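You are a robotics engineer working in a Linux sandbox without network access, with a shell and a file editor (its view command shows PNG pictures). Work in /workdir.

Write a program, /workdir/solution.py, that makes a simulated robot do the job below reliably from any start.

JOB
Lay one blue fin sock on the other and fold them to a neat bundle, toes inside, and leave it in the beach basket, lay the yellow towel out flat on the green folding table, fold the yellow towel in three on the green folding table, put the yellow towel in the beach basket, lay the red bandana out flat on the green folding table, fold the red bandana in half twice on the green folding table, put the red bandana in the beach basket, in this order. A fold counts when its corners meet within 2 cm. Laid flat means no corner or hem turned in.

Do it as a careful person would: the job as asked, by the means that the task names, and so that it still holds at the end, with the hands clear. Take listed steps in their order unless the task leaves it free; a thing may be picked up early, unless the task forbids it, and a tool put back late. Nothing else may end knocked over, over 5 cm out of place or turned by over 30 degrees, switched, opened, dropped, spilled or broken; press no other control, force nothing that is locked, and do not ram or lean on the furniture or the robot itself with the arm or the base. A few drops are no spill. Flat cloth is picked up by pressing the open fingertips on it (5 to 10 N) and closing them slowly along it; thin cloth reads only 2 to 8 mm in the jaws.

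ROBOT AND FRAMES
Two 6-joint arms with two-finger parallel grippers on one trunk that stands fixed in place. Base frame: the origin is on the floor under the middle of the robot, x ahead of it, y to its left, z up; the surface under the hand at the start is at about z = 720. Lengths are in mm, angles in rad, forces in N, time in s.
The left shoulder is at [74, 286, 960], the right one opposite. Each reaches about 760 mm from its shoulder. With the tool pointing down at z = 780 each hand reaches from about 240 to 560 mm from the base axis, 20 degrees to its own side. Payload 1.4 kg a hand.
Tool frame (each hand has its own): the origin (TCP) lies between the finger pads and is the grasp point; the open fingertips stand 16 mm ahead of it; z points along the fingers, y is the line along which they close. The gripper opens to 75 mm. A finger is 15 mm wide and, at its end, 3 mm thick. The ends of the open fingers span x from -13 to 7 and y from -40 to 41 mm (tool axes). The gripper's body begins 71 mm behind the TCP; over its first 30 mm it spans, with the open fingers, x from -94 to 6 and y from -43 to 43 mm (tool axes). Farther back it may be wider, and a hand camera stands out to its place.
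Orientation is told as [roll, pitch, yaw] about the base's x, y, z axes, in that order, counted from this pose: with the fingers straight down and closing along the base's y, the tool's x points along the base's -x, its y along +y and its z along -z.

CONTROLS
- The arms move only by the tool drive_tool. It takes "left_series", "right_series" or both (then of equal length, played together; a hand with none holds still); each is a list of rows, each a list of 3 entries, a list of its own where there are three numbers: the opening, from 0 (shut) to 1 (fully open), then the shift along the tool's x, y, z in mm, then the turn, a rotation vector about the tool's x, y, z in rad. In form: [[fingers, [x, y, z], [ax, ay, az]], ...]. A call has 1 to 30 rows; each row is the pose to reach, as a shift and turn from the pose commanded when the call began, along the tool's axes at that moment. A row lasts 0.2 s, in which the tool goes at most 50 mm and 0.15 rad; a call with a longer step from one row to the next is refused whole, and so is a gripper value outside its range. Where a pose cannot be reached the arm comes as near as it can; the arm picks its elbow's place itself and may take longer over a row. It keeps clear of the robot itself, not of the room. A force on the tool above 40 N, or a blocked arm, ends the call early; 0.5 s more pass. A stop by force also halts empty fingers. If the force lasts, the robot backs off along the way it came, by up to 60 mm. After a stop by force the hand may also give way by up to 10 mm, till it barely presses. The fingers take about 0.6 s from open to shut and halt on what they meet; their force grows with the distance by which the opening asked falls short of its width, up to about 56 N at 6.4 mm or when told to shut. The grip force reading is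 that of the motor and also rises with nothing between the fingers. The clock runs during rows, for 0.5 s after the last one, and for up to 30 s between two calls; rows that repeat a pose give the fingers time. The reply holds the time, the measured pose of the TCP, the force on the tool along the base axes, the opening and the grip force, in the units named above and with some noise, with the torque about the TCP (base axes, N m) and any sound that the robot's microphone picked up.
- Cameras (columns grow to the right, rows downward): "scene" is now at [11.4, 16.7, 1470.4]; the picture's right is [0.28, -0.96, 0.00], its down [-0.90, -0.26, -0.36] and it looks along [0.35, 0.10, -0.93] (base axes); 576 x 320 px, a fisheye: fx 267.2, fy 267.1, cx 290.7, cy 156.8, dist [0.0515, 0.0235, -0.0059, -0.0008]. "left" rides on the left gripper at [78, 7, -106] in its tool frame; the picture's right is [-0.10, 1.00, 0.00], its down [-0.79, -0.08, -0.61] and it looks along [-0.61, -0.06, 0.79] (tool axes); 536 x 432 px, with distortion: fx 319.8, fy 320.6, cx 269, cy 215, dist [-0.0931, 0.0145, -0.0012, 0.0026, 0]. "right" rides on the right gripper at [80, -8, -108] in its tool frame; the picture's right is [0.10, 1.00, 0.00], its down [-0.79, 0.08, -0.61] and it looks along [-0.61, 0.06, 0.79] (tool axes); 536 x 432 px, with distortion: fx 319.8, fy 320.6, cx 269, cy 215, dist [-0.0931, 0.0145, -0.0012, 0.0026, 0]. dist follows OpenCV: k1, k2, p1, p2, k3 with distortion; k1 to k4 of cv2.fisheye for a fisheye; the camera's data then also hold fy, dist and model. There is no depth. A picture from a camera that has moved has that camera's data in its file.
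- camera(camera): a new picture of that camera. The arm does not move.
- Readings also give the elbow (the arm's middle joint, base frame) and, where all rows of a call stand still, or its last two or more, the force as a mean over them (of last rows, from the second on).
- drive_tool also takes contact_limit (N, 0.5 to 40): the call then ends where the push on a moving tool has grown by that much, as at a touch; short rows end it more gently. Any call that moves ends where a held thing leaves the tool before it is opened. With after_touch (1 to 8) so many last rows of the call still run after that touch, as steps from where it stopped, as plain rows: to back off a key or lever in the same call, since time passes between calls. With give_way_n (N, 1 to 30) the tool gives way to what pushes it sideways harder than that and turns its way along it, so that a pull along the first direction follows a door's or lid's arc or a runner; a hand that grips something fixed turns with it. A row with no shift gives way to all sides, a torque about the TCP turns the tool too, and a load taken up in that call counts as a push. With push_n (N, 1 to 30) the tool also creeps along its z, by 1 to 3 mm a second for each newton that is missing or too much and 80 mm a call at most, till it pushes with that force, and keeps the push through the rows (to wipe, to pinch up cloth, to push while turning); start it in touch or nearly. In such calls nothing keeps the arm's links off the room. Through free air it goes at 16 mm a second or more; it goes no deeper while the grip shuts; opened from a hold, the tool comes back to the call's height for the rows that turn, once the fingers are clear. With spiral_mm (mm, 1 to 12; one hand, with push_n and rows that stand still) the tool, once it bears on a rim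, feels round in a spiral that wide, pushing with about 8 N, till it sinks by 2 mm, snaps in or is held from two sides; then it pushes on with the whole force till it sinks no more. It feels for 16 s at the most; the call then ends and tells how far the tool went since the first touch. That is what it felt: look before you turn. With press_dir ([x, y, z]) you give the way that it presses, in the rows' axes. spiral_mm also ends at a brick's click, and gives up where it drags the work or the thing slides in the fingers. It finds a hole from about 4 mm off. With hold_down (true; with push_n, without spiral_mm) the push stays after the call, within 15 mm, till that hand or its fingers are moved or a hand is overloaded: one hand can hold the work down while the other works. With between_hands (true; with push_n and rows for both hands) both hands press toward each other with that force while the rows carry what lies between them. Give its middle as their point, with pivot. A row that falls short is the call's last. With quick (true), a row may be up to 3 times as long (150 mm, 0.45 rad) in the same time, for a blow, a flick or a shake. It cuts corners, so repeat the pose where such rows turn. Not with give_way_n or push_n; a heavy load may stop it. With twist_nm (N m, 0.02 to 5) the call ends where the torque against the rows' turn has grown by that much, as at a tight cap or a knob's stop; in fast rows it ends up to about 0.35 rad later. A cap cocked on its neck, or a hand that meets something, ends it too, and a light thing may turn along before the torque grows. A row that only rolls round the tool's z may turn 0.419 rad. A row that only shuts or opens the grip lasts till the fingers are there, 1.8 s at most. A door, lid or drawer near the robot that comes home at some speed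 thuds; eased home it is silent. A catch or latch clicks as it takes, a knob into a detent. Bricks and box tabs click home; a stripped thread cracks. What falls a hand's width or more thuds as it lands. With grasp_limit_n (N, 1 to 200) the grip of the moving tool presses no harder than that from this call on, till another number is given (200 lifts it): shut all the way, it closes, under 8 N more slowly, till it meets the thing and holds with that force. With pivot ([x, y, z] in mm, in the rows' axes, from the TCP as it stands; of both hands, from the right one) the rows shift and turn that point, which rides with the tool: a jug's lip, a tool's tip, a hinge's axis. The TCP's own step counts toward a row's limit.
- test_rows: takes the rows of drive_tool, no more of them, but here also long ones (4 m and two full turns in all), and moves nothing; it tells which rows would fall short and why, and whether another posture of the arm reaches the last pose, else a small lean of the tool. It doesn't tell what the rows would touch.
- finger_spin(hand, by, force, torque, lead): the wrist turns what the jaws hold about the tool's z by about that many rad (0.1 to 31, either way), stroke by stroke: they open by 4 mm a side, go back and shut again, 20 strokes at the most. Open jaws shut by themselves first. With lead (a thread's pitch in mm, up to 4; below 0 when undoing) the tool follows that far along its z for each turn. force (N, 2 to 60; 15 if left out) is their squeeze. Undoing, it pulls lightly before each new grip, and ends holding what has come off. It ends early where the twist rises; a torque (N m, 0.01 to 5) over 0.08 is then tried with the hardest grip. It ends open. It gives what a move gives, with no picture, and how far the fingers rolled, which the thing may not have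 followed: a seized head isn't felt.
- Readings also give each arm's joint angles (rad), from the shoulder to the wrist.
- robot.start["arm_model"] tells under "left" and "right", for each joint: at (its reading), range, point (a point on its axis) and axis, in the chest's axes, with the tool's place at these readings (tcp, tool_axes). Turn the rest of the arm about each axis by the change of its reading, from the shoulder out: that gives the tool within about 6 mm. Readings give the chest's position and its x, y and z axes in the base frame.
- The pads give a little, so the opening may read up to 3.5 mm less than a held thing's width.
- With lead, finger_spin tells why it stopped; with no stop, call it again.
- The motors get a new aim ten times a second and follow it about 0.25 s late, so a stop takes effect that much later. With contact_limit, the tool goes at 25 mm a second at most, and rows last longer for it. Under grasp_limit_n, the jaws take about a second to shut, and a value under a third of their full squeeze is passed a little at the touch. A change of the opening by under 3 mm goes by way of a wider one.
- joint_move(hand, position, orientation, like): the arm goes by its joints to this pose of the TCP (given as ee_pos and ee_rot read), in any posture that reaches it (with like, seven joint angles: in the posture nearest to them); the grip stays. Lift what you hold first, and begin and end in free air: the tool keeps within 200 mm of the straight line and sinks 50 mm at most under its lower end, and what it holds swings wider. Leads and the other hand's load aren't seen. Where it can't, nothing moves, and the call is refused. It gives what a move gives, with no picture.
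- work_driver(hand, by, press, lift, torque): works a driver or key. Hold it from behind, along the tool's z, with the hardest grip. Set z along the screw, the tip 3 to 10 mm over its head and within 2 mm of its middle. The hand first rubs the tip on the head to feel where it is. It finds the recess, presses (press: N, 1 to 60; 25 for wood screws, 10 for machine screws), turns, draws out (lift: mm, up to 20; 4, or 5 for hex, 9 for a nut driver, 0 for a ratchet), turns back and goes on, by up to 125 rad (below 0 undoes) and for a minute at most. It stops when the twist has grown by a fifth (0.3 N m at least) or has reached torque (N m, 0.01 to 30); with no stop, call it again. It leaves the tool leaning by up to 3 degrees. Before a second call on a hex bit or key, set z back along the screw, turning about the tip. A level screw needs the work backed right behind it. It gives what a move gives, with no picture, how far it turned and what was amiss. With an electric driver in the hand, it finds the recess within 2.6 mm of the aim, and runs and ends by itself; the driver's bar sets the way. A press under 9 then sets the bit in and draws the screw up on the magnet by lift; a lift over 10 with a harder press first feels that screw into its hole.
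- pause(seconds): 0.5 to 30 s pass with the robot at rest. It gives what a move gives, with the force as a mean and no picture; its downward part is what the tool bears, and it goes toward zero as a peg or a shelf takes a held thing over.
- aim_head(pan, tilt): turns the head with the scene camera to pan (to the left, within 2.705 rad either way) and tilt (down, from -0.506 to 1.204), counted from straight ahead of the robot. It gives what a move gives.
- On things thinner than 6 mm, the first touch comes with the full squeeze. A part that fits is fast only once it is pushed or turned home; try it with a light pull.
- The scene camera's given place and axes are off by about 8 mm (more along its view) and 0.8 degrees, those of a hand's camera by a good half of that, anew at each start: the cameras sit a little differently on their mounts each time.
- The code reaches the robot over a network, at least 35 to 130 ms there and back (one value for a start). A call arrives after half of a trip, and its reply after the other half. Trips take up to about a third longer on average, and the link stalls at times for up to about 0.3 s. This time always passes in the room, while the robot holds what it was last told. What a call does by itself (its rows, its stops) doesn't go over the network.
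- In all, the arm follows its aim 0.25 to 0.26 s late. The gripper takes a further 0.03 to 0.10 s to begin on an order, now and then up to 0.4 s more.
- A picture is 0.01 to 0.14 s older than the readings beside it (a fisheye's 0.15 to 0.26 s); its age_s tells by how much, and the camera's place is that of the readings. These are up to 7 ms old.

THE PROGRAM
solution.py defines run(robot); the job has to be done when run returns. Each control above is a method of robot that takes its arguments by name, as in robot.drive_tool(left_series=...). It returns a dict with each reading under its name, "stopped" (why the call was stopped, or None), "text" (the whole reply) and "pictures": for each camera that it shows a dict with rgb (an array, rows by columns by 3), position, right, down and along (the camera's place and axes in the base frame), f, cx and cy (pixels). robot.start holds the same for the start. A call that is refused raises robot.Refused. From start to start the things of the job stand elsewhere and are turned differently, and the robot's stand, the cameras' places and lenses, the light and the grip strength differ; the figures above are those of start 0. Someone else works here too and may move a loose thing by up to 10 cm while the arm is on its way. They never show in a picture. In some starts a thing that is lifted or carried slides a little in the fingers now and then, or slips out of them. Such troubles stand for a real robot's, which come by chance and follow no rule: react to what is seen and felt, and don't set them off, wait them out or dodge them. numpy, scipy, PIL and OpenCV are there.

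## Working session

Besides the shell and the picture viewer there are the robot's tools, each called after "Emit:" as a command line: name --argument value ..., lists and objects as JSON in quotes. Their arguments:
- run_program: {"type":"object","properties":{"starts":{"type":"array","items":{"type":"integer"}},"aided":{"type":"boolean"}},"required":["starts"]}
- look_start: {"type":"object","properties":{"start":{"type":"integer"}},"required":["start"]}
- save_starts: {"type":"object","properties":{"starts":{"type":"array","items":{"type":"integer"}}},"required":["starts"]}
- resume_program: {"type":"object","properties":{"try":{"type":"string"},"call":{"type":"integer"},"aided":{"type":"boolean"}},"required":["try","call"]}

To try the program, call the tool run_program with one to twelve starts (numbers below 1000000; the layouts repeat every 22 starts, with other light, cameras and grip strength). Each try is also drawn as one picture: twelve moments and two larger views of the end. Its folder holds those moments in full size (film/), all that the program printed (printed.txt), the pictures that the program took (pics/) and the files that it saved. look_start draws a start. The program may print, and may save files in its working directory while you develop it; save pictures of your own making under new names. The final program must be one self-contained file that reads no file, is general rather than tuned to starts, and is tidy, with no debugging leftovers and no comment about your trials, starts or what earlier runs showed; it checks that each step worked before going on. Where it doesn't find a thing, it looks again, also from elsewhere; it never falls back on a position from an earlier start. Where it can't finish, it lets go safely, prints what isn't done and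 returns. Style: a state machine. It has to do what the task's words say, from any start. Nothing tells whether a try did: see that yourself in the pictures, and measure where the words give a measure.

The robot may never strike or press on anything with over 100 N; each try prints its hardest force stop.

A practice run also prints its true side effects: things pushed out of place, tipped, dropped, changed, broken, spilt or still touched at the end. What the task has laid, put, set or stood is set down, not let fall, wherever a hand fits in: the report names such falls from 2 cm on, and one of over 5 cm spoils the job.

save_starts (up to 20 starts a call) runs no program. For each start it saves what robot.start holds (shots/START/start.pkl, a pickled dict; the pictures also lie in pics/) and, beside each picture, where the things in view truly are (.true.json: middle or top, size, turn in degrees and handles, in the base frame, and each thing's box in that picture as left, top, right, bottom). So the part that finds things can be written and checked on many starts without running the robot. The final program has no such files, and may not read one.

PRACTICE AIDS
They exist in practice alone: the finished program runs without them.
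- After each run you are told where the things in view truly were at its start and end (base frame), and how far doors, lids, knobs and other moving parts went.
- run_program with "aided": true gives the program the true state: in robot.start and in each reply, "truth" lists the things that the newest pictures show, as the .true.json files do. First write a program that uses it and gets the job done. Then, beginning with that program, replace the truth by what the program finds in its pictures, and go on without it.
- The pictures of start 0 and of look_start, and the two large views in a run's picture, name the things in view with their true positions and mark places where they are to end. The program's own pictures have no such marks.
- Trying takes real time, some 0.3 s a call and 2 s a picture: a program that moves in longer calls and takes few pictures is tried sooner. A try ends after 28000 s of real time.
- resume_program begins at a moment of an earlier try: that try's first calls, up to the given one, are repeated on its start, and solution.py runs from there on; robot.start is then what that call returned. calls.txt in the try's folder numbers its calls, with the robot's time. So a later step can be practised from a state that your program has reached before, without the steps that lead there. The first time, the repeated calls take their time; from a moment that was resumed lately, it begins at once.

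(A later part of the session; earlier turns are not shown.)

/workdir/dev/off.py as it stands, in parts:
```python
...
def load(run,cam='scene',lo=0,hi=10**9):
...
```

```bash
cd /workdir && cat dev/common.py dev/exp10.py dev/debug.py dev/build.py; diff dev/exp10.py dev/exp11.py
```

```text
import debug, traceback, pickle
START=int(os.getcwd().split('start')[-1].split('_')[0]) if 'start' in os.getcwd() else -1
def corners(name): return np.array(debug.truth(name)[0]['own_corners'])
def snap(b,name,pan=0.0):
    c=b.overview(pan); show(name,c,[],[np.array(t['own_corners']) for k in('yellow','red','blue') for t in debug.truth(k) or []]); return c
def setup(robot):
    b=Bench(Rig(robot)); f=f'/workdir/dev/cache/{START}.pkl'
    if os.path.exists(f):
        b.rig.mounts,E,b.table,b.basket=pickle.load(open(f,'rb')); b.table=Rect(*b.table); b.basket=Rect(*b.basket)
        for h,a in b.rig.arms.items(): a.errors=E[h]; a.resync()
        b.park()
    else:
        b.survey(); b.calibrate(); b.survey()
        pickle.dump((b.rig.mounts,{h:a.errors for h,a in b.rig.arms.items()},*[(r.centre,r.angle,r.size) for r in (b.table,b.basket)]),open(f,'wb'))
    return b
def toss(b,xy,to=None,h=None,z=0):
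    to=b.basket.centre-[70,0] if to is None else to
    h=h or ('right' if b.basket.centre[1]<0 else 'left'); p=stance(h,xy,z,gap=60); b.travel({h:altered(p,height=60)}); b.rig.move({h:altered(p,height=z-6)},speed=120); b.rig.play({h:[altered(p,height=z-6,gap=0)]})
    q=stance(h,to,250); b.rig.move({h:[altered(p,height=250,gap=0),q,stance(h,to,60)]},speed=240); b.rig.move({h:altered(b.rig.pose(h),gap=60)})
def run(robot):
    robot=debug.Proxy(robot)
    try: experiment(robot)
    except Exception: note(traceback.format_exc()[-600:].replace('\n',' | ').replace('  ','').replace('^','').replace('~',''))
    note('real',debug.time.time()-debug.S['t0'])
def letgo(b):
    rig=b.rig
    hs=[h for h in HANDS if rig.pose(h)[GAP]<1]
    if hs:
        if max(rig.pose(h)[2] for h in hs)>760: rig.move({h:poise(h,[np.clip(rig.pose(h)[0]-0.4*(rig.pose(h)[2]-720),260,520),rig.pose(h)[1]],25,rig.pose(h)[3]) for h in hs})
        b.release(hs)
def quad(s):
    return np.array([min((c.point for c,f in s.corners),key=lambda c:dist(c,p)) for p in Rect.around(s.patch.outline).corners()])
def choice(P,i,j,share,twist=-0.5,bite=33.):
    o={0:1,1:0,2:3,3:2} if {i,j} in({0,3},{1,2}) else {0:3,3:0,1:2,2:1}
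    return [Spot(P[k],unit(P[k-1]-P[k])+unit(P[(k+1)%4]-P[k]),bite,0.55,True) for k in(i,j)],[P[k]+share*(P[o[k]]-P[k]) for k in (i,j)],twist
def report(sp,tag):
    fab=sp.fabric; s=sp.look(); C=corners(fab.colour); R=Rect.around(s.patch.outline)
    note(tag,'open',debug.truth(fab.colour)[0]['lies_open'],'flat',s.flat(),[round(f,2) for c,f in s.corners],dist(C,np.roll(C,1,0)).round(),R.size.round(),s.patch.area/R.size.prod(),*([C] if s.flat() or 'FOLD' in tag else []))
    return s
def photo(b,xy):
    h='left' if xy[1]>0 else 'right'; b.park([OTHER[h]]); b.travel({h:b.viewpoint(h,np.array(xy[:2]),150)}); b.rig.snapshot(h)
def popq():
    import json
    L=open('/workdir/dev/queue.txt').read().split('\n'); open('/workdir/dev/queue.txt','w').write('\n'.join(L[1:])); open('variant.txt','w').write(L[0]); return eval('dict('+L[0]+')')
def pinch2(b,grips,fab,follow):
    rig=b.rig; cl={}; pin={}; todo=list(grips)
    for h,g in grips.items(): c=perp(direction(g.pose[YAW])); cl[h]=c*np.sign(c@g.spot.inward)
    b.travel({h:altered(g.pose,height=HOVER) for h,g in grips.items()})
    for deeper in (0,10,20):
        P={h:grips[h].spot.pose(grips[h].pose,deeper) for h in todo}
        b.press(P,fab.thickness,PINCH_FORCE)
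        try: rig.play({h:[altered(rig.pose(h),rig.pose(h)[:2]+follow*(1-sh)*p[GAP]/2*cl[h],gap=sh*p[GAP]) for sh in (0.75,0.5,0.3,0.12,0.0)] for h,p in P.items()})
        except Setback: rig.play({h:[altered(rig.pose(h),gap=0.0)] for h in P})
        w=[rig.arms[h].width for h in P]
        pin.update({h:p[:2]+p[GAP]/2*cl[h] for h,p in P.items()})
        try: rig.move({h:altered(p,pin[h],height=14,gap=0) for h,p in P.items()},speed=110)
        except Setback: pass
        note('pinch',deeper,w,[(rig.arms[h].width,P[h][[0,1,3,4]]) for h in P]); todo=[h for h in todo if rig.arms[h].width<EMPTY]
        if not todo: break
    return pin
def shots(b,hs=HANDS):
    for h in hs: PICS.append(b.rig.snapshot(h).rgb[20:330,60:480])
def top(sp,tag):
    s=sp.look(); c=s.patch.chart; k=Chart.__new__(Chart); t=debug.truth(sp.fabric.colour)[0]; C=np.array(t['own_corners']); note(tag,C,t['lies_open'],t['top_z'],Rect.around(s.patch.outline).size)
    ch=Chart(sp.rig.look_from_head(),s.patch.centre-[230,310],s.patch.centre+[230,310],1.0); PICS.append(debug.draw(ch,[],[None,None,C])[...,::-1]); return s
PICS=[]
def flush():
    o=[cv2.resize(p,(315,232),interpolation=cv2.INTER_AREA) for p in PICS]; PICS.clear()
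    while len(o)%5: o.append(o[0]*0)
    if o: cv2.imwrite('row%03d.png'%debug.S['n'],np.vstack([np.hstack(o[i:i+5]) for i in range(0,len(o),5)])[...,::-1])
def drape(sp,a,c,marks,V,bite):
    b=sp.bench; rig=b.rig; line=unit(c-a)
    for grips in two_hand_grips(Spot(a,line,bite,0.1),Spot(c,-line,bite,0.1),lambda l,r:[(l.point,0),(r.point,0)]):
        def steps(pin): return [{h:(pin[h]+off-V['stretch']*g.spot.inward*(z<30),z,g.pose[YAW],lean_of(g.pose)) for h,g in grips.items()} for off,z in marks]
        try: clear_path(steps({h:g.spot.point+bite*g.spot.inward for h,g in grips.items()}),{h:g.pose for h,g in grips.items()}); break
        except Setback as e: note(e)
    else: raise Setback('no plan')
    pin=pinch2(b,grips,sp.fabric,V['follow']); sp.check_held(HANDS)
    path=clear_path(steps(pin),{h:rig.pose(h) for h in HANDS}); k=int(np.argmax([z for o,z in marks]))+1
    rig.move({h:p[:k] for h,p in path.items()},speed=150); shots(b,['left'])
    rig.move({h:p[k:] for h,p in path.items()},speed=V['speed']); shots(b)
    note('arrived',[(rig.arms[h].width,(rig.arms[h].tip()-path[h][-1][:3]).round()) for h in HANDS])
    rig.move({h:altered(rig.pose(h),rig.pose(h)[:2]-V['keep']*g.spot.inward,gap=50) for h,g in grips.items()},speed=70)
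    if V['sweep']: rig.move({h:altered(rig.pose(h),rig.pose(h)[:2]-V['sweep']*g.spot.inward) for h,g in grips.items()},speed=70)
    rig.move({h:altered(rig.pose(h),rise=50) for h in HANDS},speed=120); shots(b,['left'])
def halve(sp,a,c,way,L,end,V,bite):
    mid=(a+c)/2; run=L+V['run']; start=end-run*way
    marks=[((start-mid)*s,z) for s,z in((0,60),(0.3,0.7*L),(0.7,L+10))]+[(start+al*way-mid,z+2) for al,z in trailing(L,run)]
    drape(sp,a,c,marks,V,bite)
def edge(P,p,inw):
    d=(P.outline-p); m=abs(d@perp(inw))<6; o=P.outline[m]; o=o[dist(o,p)<60]; return p+inw*np.median((o-p)@inw)

def flip(sp,Q,src,dst,V,bite,level):
    b=sp.bench; rig=b.rig; D={}; G={}
    for h in HANDS:
        c=Q[src[h]]; t=c+V['share']*(Q[dst[h]]-c); along=unit(Q[src[OTHER[h]]]-c); way=unit(t-c); inw=unit(way+along)
        spot=Spot(c,inw,bite,0.14,True); turn=-2*wrap(heading(inw)-heading(way)); a=bite*0.707
        p=min((o for o in spot.options(h,(V['t0'],)) if direction(o[1][YAW])@along>0),key=lambda o:o[0])[1]
        D[h]=dict(t=t,along=along,way=way,turn=turn,end=t+(a-V['stretch'])*along+(V['over']-a)*way,p=p,o=unit(way-along)); G[h]=Grip(h,spot,p,0)
    b.travel({h:altered(g.pose,height=HOVER,gap=70) for h,g in G.items()})
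    for h,g in G.items(): g.spot=sp.closer(h,g.spot); g.pose=g.spot.pose(g.pose)
    pin=pinch2(b,G,sp.fabric,V['follow']); sp.check_held(HANDS); H=V['H']; steps=[]
    for sh,z,tu,bu in ((0.04,25,0,0.3),(0.14,0.6*H,0.05,0.8),(0.3,H,0.3,1),(0.45,H,0.55,1),(0.6,H,0.8,1),(0.8,0.65*H,1,0.7),(0.93,28,1,0.3),(1,V['low'],1,0)):
        steps.append({h:(pin[h]+sh*(d['end']-pin[h])+V['slack']*math.sin(math.pi*tu)*d['along'],z+level,(y:=d['p'][YAW]+tu*d['turn']),(d['p'][TILT]+bu*V['bump']+sh*V['dt'])*direction(y)) for h,d in D.items()})
    path=clear_path(steps,{h:rig.pose(h) for h in HANDS}); rig.move(path,speed=130,turn_rate=0.8); shots(b)
    note('arrived',[(rig.arms[h].width,(rig.arms[h].tip()-path[h][-1][:3]).round(),path[h][3][3:6],path[h][-1][3:6]) for h in HANDS])
    P={h:rig.pose(h) for h in HANDS}; g=V['gap']; z=V['low']+level
    def at(h,k,z):
        p=rig.arms[h].leaned_into_reach(altered(P[h],P[h][:2]+k*D[h]['o'],z,g)); return altered(p,rise=g/2*abs(math.sin(p[ROLL])))
    rig.move({h:at(h,g/2,z) for h in HANDS},speed=60); rig.move({h:at(h,g/2+V['sweep'],z-V['dip']) for h in HANDS},speed=70)
    note('swept',[(rig.arms[h].tip()-[0,0,720]).round() for h in HANDS])
    rig.move({h:[altered(rig.pose(h),rise=25),altered(P[h],D[h]['t']-8*D[h]['o'],45,75)] for h in HANDS},speed=130); shots(b)
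def box(s):
    R=Rect.around(s.patch.outline); R.size-=8; return R,R.corners()
def experiment(robot):
    V=dict(follow=1.0,stretch=0,over=0,H=110,slack=8,bump=0.4,dt=0,t0=0.5,low=7,gap=24,sweep=35,dip=0,share=1,out=0,n=3,bite=33,bite2=42); V.update(popq())
    b=setup(robot); rig=b.rig; sp=SheetHandler(b,BANDANA); N,F={'left':3,'right':0},{'left':2,'right':1}; way=(N,F) if V['out'] else (F,N)
    try:
        s=sp.look(); flip(sp,box(s)[1],*way,V,V['bite'],2); s=top(sp,'FOLD1'); flush()
        if V['n']<2: return
        sp.slide(s.patch,np.array([450.,0]),math.pi/2+0.1); s=sp.look()
        flip(sp,box(s)[1],*way,V,V['bite2'],5); s=top(sp,'FOLD2'); flush(); R,Q=box(s); ex,ey=R.axes
        if V['n']<3: return
        p,inw=(Q[0]+Q[1])/2,ey
        g=one_hand_grip(Spot(edge(s.patch,p,inw),inw,44,0.1),['right']); h='right'; pin=pinch2(b,{h:g},BANDANA,0.5)[h]
        rig.move({h:[poise(h,pin-k*inw,z,g.pose[YAW]) for k,z in((60,30),(140,80))]},speed=100); shots(b,[h]); PICS.append(rig.snapshot('scene').rgb[70:250,250:490])
        rig.move({h:[poise(h,np.array([x,y]),z,g.pose[YAW]) for x,y,z in((pin[0]+60,-330,80),(490,-420,50),(490,-510,14))]},speed=100); shots(b,[h]); b.release([h],gap=45); shots(b,[h]); b.park(wide=True)
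        PICS.append(rig.snapshot('scene').rgb[70:250,300:540]); note('IN',debug.truth('red'))
    finally: flush()
"""development aids: log file, annotated pictures, robot proxy"""
import os, time, pickle, numpy as np, cv2
np.set_printoptions(suppress=True, precision=2, linewidth=220)
S = dict(n=0, t=0.0, truth={}, k=0, live=False, t0=time.time(), log=[], quiet=False)
def note(*a, level=1):
    line = '[%d %.0fs] ' % (S['n'], S['t']) + ' '.join(('%.2f' % x) if isinstance(x, (float, np.floating)) else str(x).replace('\n', '') for x in a)
    if not S['live']:
        if level < 2 and not S['quiet']: print(line)
        return
    open('full.txt', 'a').write(line + '\n')
    if level < 2: open('log.txt', 'a').write(line + '\n')
COL = [(255, 0, 255), (255, 255, 0), (0, 140, 255), (255, 255, 255), (0, 0, 0), (0, 255, 0)]
def draw(chart, lines=(), points=(), size=None, text=''):
    im = (chart.image * 130).clip(0, 255).astype('u1')[..., ::-1].copy()
    im[~chart.seen] = im[~chart.seen] // 2 + np.array([50, 0, 50], 'u1')
    k = chart.step if size is None else size / max(im.shape[:2])
    im = cv2.resize(im, None, fx=k, fy=k, interpolation=cv2.INTER_LINEAR)
    P = lambda p: np.round((chart.cells(np.asarray(p, float)[..., :2]) + 0.5) * k - 0.5).astype(np.int32)
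    for i, l in enumerate(lines):
        if l is not None and len(l): cv2.polylines(im, [P(l)], True, COL[i % 6], 1)
    for i, p in enumerate(points):
        if p is not None and len(p):
            for q in np.atleast_2d(p): cv2.circle(im, tuple(int(v) for v in P(q)), 3, COL[i % 6], -1)
    im = np.ascontiguousarray(im.transpose(1, 0, 2)[::-1, ::-1])
    cv2.putText(im, text, (3, 16), 0, 0.55, (255, 255, 255), 1, cv2.LINE_AA)
    return im
def own(name):
    t = truth(name)
    return np.array(t[0]['own_corners']) if t else np.zeros((0, 3))
def nearest(name, p):
    c = own(name)
    if not len(c): return None
    d = np.linalg.norm(c - p, axis=1); return '#%d:%.0f' % (d.argmin(), d.min())
def lowest(name, rig):
    c = own(name)
    return round(max(a.tip()[2] for a in rig.arms.values()) - c[:, 2].min()) if len(c) else None
def show(name, chart, lines=(), points=(), colour=None):
    points = list(points) + [None] * (2 - len(points)) + [own(colour)]
    if not S['live']:
        S['last'] = draw(chart, lines, points, text=name); return
    os.makedirs('dbg', exist_ok=True); S['k'] += 1
    cv2.imwrite('dbg/%03d_%04d_%s.jpg' % (S['k'], S['n'], name.replace(' ', '_')), draw(chart, lines, points, text='%d %s' % (S['n'], name)))
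def truth(name):
    return S['truth'].get(name)
class Proxy:
    def __init__(self, robot, n=0):
        self.r = robot; self.start = robot.start; self.Refused = robot.Refused; S['live'] = True; S['n'] = n; self.last = robot.start
        self.eat(robot.start)
    def eat(self, r):
        if 'time' in r: S['t'] = r['time']; self.last = r
        T = {}
        for t in r.get('truth', []) or []:
            if 'own_corners' in t: T.setdefault(t['name'].split()[0], []).append(t)
        S['truth'].update(T)
    def __getattr__(self, name):
        def f(**kw):
            r = getattr(self.r, name)(**kw); S['n'] += 1; self.eat(r)
            if r.get('stopped'): note('STOPPED', r['stopped'])
            if name == 'camera':
                os.makedirs('meta', exist_ok=True)
                c = kw['camera']
                pickle.dump(dict(camera=c, picture=r['pictures'][c], truth=r.get('truth'),
                                 reply={k: v for k, v in self.last.items() if k not in ('pictures', 'text', 'truth')}), open('meta/%04d.pkl' % S['n'], 'wb'))
            else:
                extra = [l for l in r['text'].split('\n') if not l.startswith(('left_', 'right_', 'chest', 'head', 'time', 'stop', 'left joints allow', 'right joints allow'))]
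                if extra: note('TEXT', extra)
            return r
        return f
"""build.py [exp file] -> solution.py with debugging (and dev/prog.py);  build.py final -> clean solution.py"""
import sys, glob, re
src = '\n\n'.join(open(f).read().rstrip('\n') + '\n' for f in sorted(glob.glob('/workdir/src/*.py')))
open('/workdir/dev/prog.py', 'w').write(src)
if len(sys.argv) > 1:
    if sys.argv[1] == 'final':
        out = ''.join(l for l in src.splitlines(True) if not l.rstrip().endswith('# dbg'))
    else:
        out = "import os\nos.environ['OMP_NUM_THREADS']=os.environ['OPENBLAS_NUM_THREADS']='1'\nimport sys; sys.path.insert(0,'/workdir/dev')\n" + src + '\n\n' + open('/workdir/dev/common.py').read() + open(sys.argv[1]).read()
    compile(out, 'solution.py', 'exec'); open('/workdir/solution.py', 'w').write(out)
53c53
<         spot=Spot(c,inw,bite,0.14,True); turn=-2*wrap(heading(inw)-heading(way)); a=bite*0.707
---
>         spot=Spot(c,inw,bite,0.3,True); turn=-2*wrap(heading(inw)-heading(way)); a=bite*0.707
75,77c75,81
<         s=sp.look(); flip(sp,box(s)[1],*way,V,V['bite'],2); s=top(sp,'FOLD1'); flush()
<         if V['n']<2: return
<         sp.slide(s.patch,np.array([450.,0]),math.pi/2+0.1); s=sp.look()
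---
>         rig.look_from_head(); h='right'
>         for z0,z1,f in((6,6,0),(8,2,1.5),(12,1,5)):
>             C=corners('red'); c=C[1,:2]; o=unit([-1,-1]); p=Spot(c,-o,20,0.1).options(h)[0][1]; p=altered(p,c,gap=0)
>             rig.move({h:altered(p,c-22*o,50,70)}); shots(b,[h]); e=altered(p,c+(14 if f<5 else 0)*o,z1)
>             rig.move({h:[altered(p,c-22*o,35),altered(p,c-22*o,z0),altered(p,c-(0 if f<5 else 8)*o,z0),e,pressing(h,e,f)]},speed=60); t=rig.arms[h].tip(); shots(b,[h])
>             rig.move({h:[altered(e,height=30),altered(p,c,50,70)]}); rig.snapshot(h); note('iron',t,corners('red')[:2])
>         shots(b,[h]); flush(); s=sp.look(); sp.slide(s.patch,np.array([432.,0]),-0.03); s=sp.look()
```

```bash
cd /workdir && cat dev/ed.py dev/lg dev/rows.py dev/off.py; ls; ls -d runs/* 2>/dev/null | tail -5; python3 - <<'E'
import pickle,glob
f=sorted(glob.glob('/workdir/*/032_start4/meta/*.pkl'))[-1]
print(f)
for t in pickle.load(open(f,'rb'))['truth']: print(t)
E
```

```text
def sub(f,*pairs):
    s=open(f).read()
    for a,b in zip(pairs[::2],pairs[1::2]):
        assert s.count(a)>=1,(f,a); s=s.replace(a,b)
    open(f,'w').write(s)

def cut(f,a,b,new):
    s=open(f).read(); i=s.index(a); j=s.index(b,i) if b else len(s); open(f,'w').write(s[:i]+new+s[j:])
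#!/bin/sh
sed -E 's/array\(//g; s/np\.float64\(//g; s/\.([], ])/\1/g; s/ +/ /g; s/\[ /[/g; s/[(),'"'"']//g' "$@" | cut -c1-${W:-260}
"""rows.py n [w]: for the last n runs, the last six hand pictures and the last chart"""
import sys,cv2,numpy as np,glob,os
n=int(sys.argv[1]); w=int(sys.argv[2]) if len(sys.argv)>2 else 200; k=int(sys.argv[3]) if len(sys.argv)>3 else 6; rows=[]
for R in sorted(glob.glob('/workdir/runs/[0-9]*_start*'))[-n:]:
    P=[p for p in sorted(glob.glob(R+'/pics/*.png'),key=lambda p:int(os.path.basename(p).split('_')[0])) if 'scene' not in p][-k:]
    o=[cv2.resize(cv2.imread(p)[(50 if i<k-2 else 90):(290 if i<k-2 else 330),130:410],(w,int(w*.86)),interpolation=cv2.INTER_AREA) for i,p in enumerate(P)]
    while len(o)<k: o.append(np.zeros((int(w*.86),w,3),'u1'))
    im=cv2.imread(sorted(glob.glob(R+'/dbg/*.jpg'))[-1]); H,W=im.shape[:2]
    if W>900: im=im[H-490:H-40,W//2-340:W//2+260]
    o.append(cv2.resize(im,(int(w*1.15),int(w*.86)),interpolation=cv2.INTER_AREA)); r=np.hstack(o)
    cv2.putText(r,os.path.basename(R)[:3]+' '+open(R+'/variant.txt').read(),(3,12),0,0.45,(255,255,255),1,cv2.LINE_AA); rows.append(r)
cv2.imwrite('/workdir/tmp/a.png',np.vstack(rows))
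"""offline access to the pictures of a run"""
import sys,glob,pickle,os,numpy as np,cv2
sys.path.insert(0,'/workdir/dev')
import debug
from prog import *
def load(run,cam='scene',lo=0,hi=10**9):
    st=int(run.rstrip('/').split('start')[-1].split('_')[0])
    f=run+'/calib.pkl' if os.path.exists(run+'/calib.pkl') else f'/workdir/dev/cache/{st}.pkl'
    mounts,E,table,basket=pickle.load(open(f,'rb'))
    b=Bench(None); b.table=Rect(*table); b.basket=Rect(*basket)
    for f in sorted(glob.glob(run+'/meta/*.pkl')):
        n=int(f[-8:-4])
        if not lo<=n<=hi: continue
        m=pickle.load(open(f,'rb'))
        if m['camera'] not in cam: continue
        if 'rgb' not in m['picture']:
            k=sorted(glob.glob(run+'/meta/*.pkl')).index(f)
            pics=sorted([p for p in glob.glob(run+'/pics/*.png') if not os.path.basename(p).startswith('000')],key=lambda p:int(os.path.basename(p).split('_')[0]))
            pics=pics[len(pics)-len(glob.glob(run+'/meta/*.pkl')):]
            m['picture']['rgb']=cv2.imread(pics[k])[...,::-1]
        v=View(m['picture']); v.balance(np.array([90.,132,112])); c=m['camera']
        if c=='scene': v=v.remounted(mounts['scene'])
        else:
            a=Arm(c,m['reply']); a.errors=E[c]; v=hand_view(v,c,a.joints,a.errors,mounts[c]); v.hidden=gripper_mask(v,*a.frame(),a.width)
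        T={}
        for t in m['truth'] or []:
            if 'own_corners' in t: T.setdefault(t['name'].split()[0],[]).append(t)
        yield n,v,b,T
def chart(v,b,step=2.0,height=3.0):
    low,_,high,_=b.table.corners(margin=30); return Chart(v,low,high,step,height)
def sheet(ims,cols,w=None):
    if w: ims=[cv2.resize(i,(w,int(i.shape[0]*w/i.shape[1])),interpolation=cv2.INTER_AREA) for i in ims]
    H=max(i.shape[0] for i in ims); W=max(i.shape[1] for i in ims)
    ims=[np.pad(i,((0,H-i.shape[0]),(0,W-i.shape[1]),(0,0))) for i in ims]
    while len(ims)%cols: ims.append(ims[0]*0)
    cv2.imwrite('/workdir/tmp/a.png',np.vstack([np.hstack(ims[i:i+cols]) for i in range(0,len(ims),cols)]))
dev
pics
runs
shots
solution.py
src
start0
tmp
runs/029_start4
runs/030_start4
runs/031_start4
runs/032_start4
runs/033_start4
/workdir/runs/032_start4/meta/0036.pkl
{'name': 'beach basket', 'top': [562.0, -427.0, 724.0], 'size': [282.0, 392.0], 'yaw': -94.0}
{'name': 'blue fin sock', 'centre': [502.0, -432.0, 734.0], 'corners': [[428.0, -478.0, 725.0], [516.0, -496.0, 738.0], [537.0, -372.0, 733.0], [459.0, -378.0, 730.0]], 'top_z': 750.0, 'own_corners': [[537.0, -408.0, 728.0], [428.0, -478.0, 725.0], [523.0, -442.0, 725.0], [518.0, -464.0, 726.0]], 'lies_open': 0.45, 'neck': [510.0, -454.0, 741.0]}
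{'name': 'blue fin sock', 'centre': [504.0, -431.0, 753.0], 'corners': [[419.0, -455.0, 747.0], [557.0, -500.0, 737.0], [586.0, -439.0, 732.0], [454.0, -367.0, 733.0]], 'top_z': 793.0, 'own_corners': [[525.0, -426.0, 756.0], [431.0, -460.0, 737.0], [556.0, -439.0, 738.0], [525.0, -466.0, 742.0]], 'lies_open': 0.48, 'neck': [498.0, -430.0, 771.0]}
{'name': 'yellow towel', 'centre': [332.0, 473.0, 746.0], 'corners': [[241.0, 472.0, 729.0], [311.0, 354.0, 735.0], [416.0, 487.0, 747.0], [319.0, 601.0, 709.0]], 'top_z': 804.0, 'own_corners': [[328.0, 457.0, 722.0], [332.0, 566.0, 721.0], [338.0, 540.0, 759.0], [275.0, 392.0, 723.0]], 'lies_open': 0.21}
{'name': 'green folding table', 'top': [500.0, -40.0, 720.0], 'size': [1180.0, 680.0], 'yaw': -90.0}
{'name': 'red bandana', 'centre': [451.0, 1.0, 722.0], 'corners': [[241.0, 93.0, 721.0], [263.0, -112.0, 721.0], [667.0, -82.0, 723.0], [655.0, 108.0, 738.0]], 'top_z': 738.0, 'own_corners': [[263.0, -112.0, 721.0], [246.0, -88.0, 737.0], [651.0, -95.0, 725.0], [667.0, -82.0, 723.0]], 'lies_open': 0.51}
{'name': 'beach basket', 'centre': [562.0, -427.0, 740.0], 'size': [290.0, 400.0, 40.0], 'yaw': -94.0, 'tilt': 0, 'foot_top_z': [720.0, 760.0]}
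```

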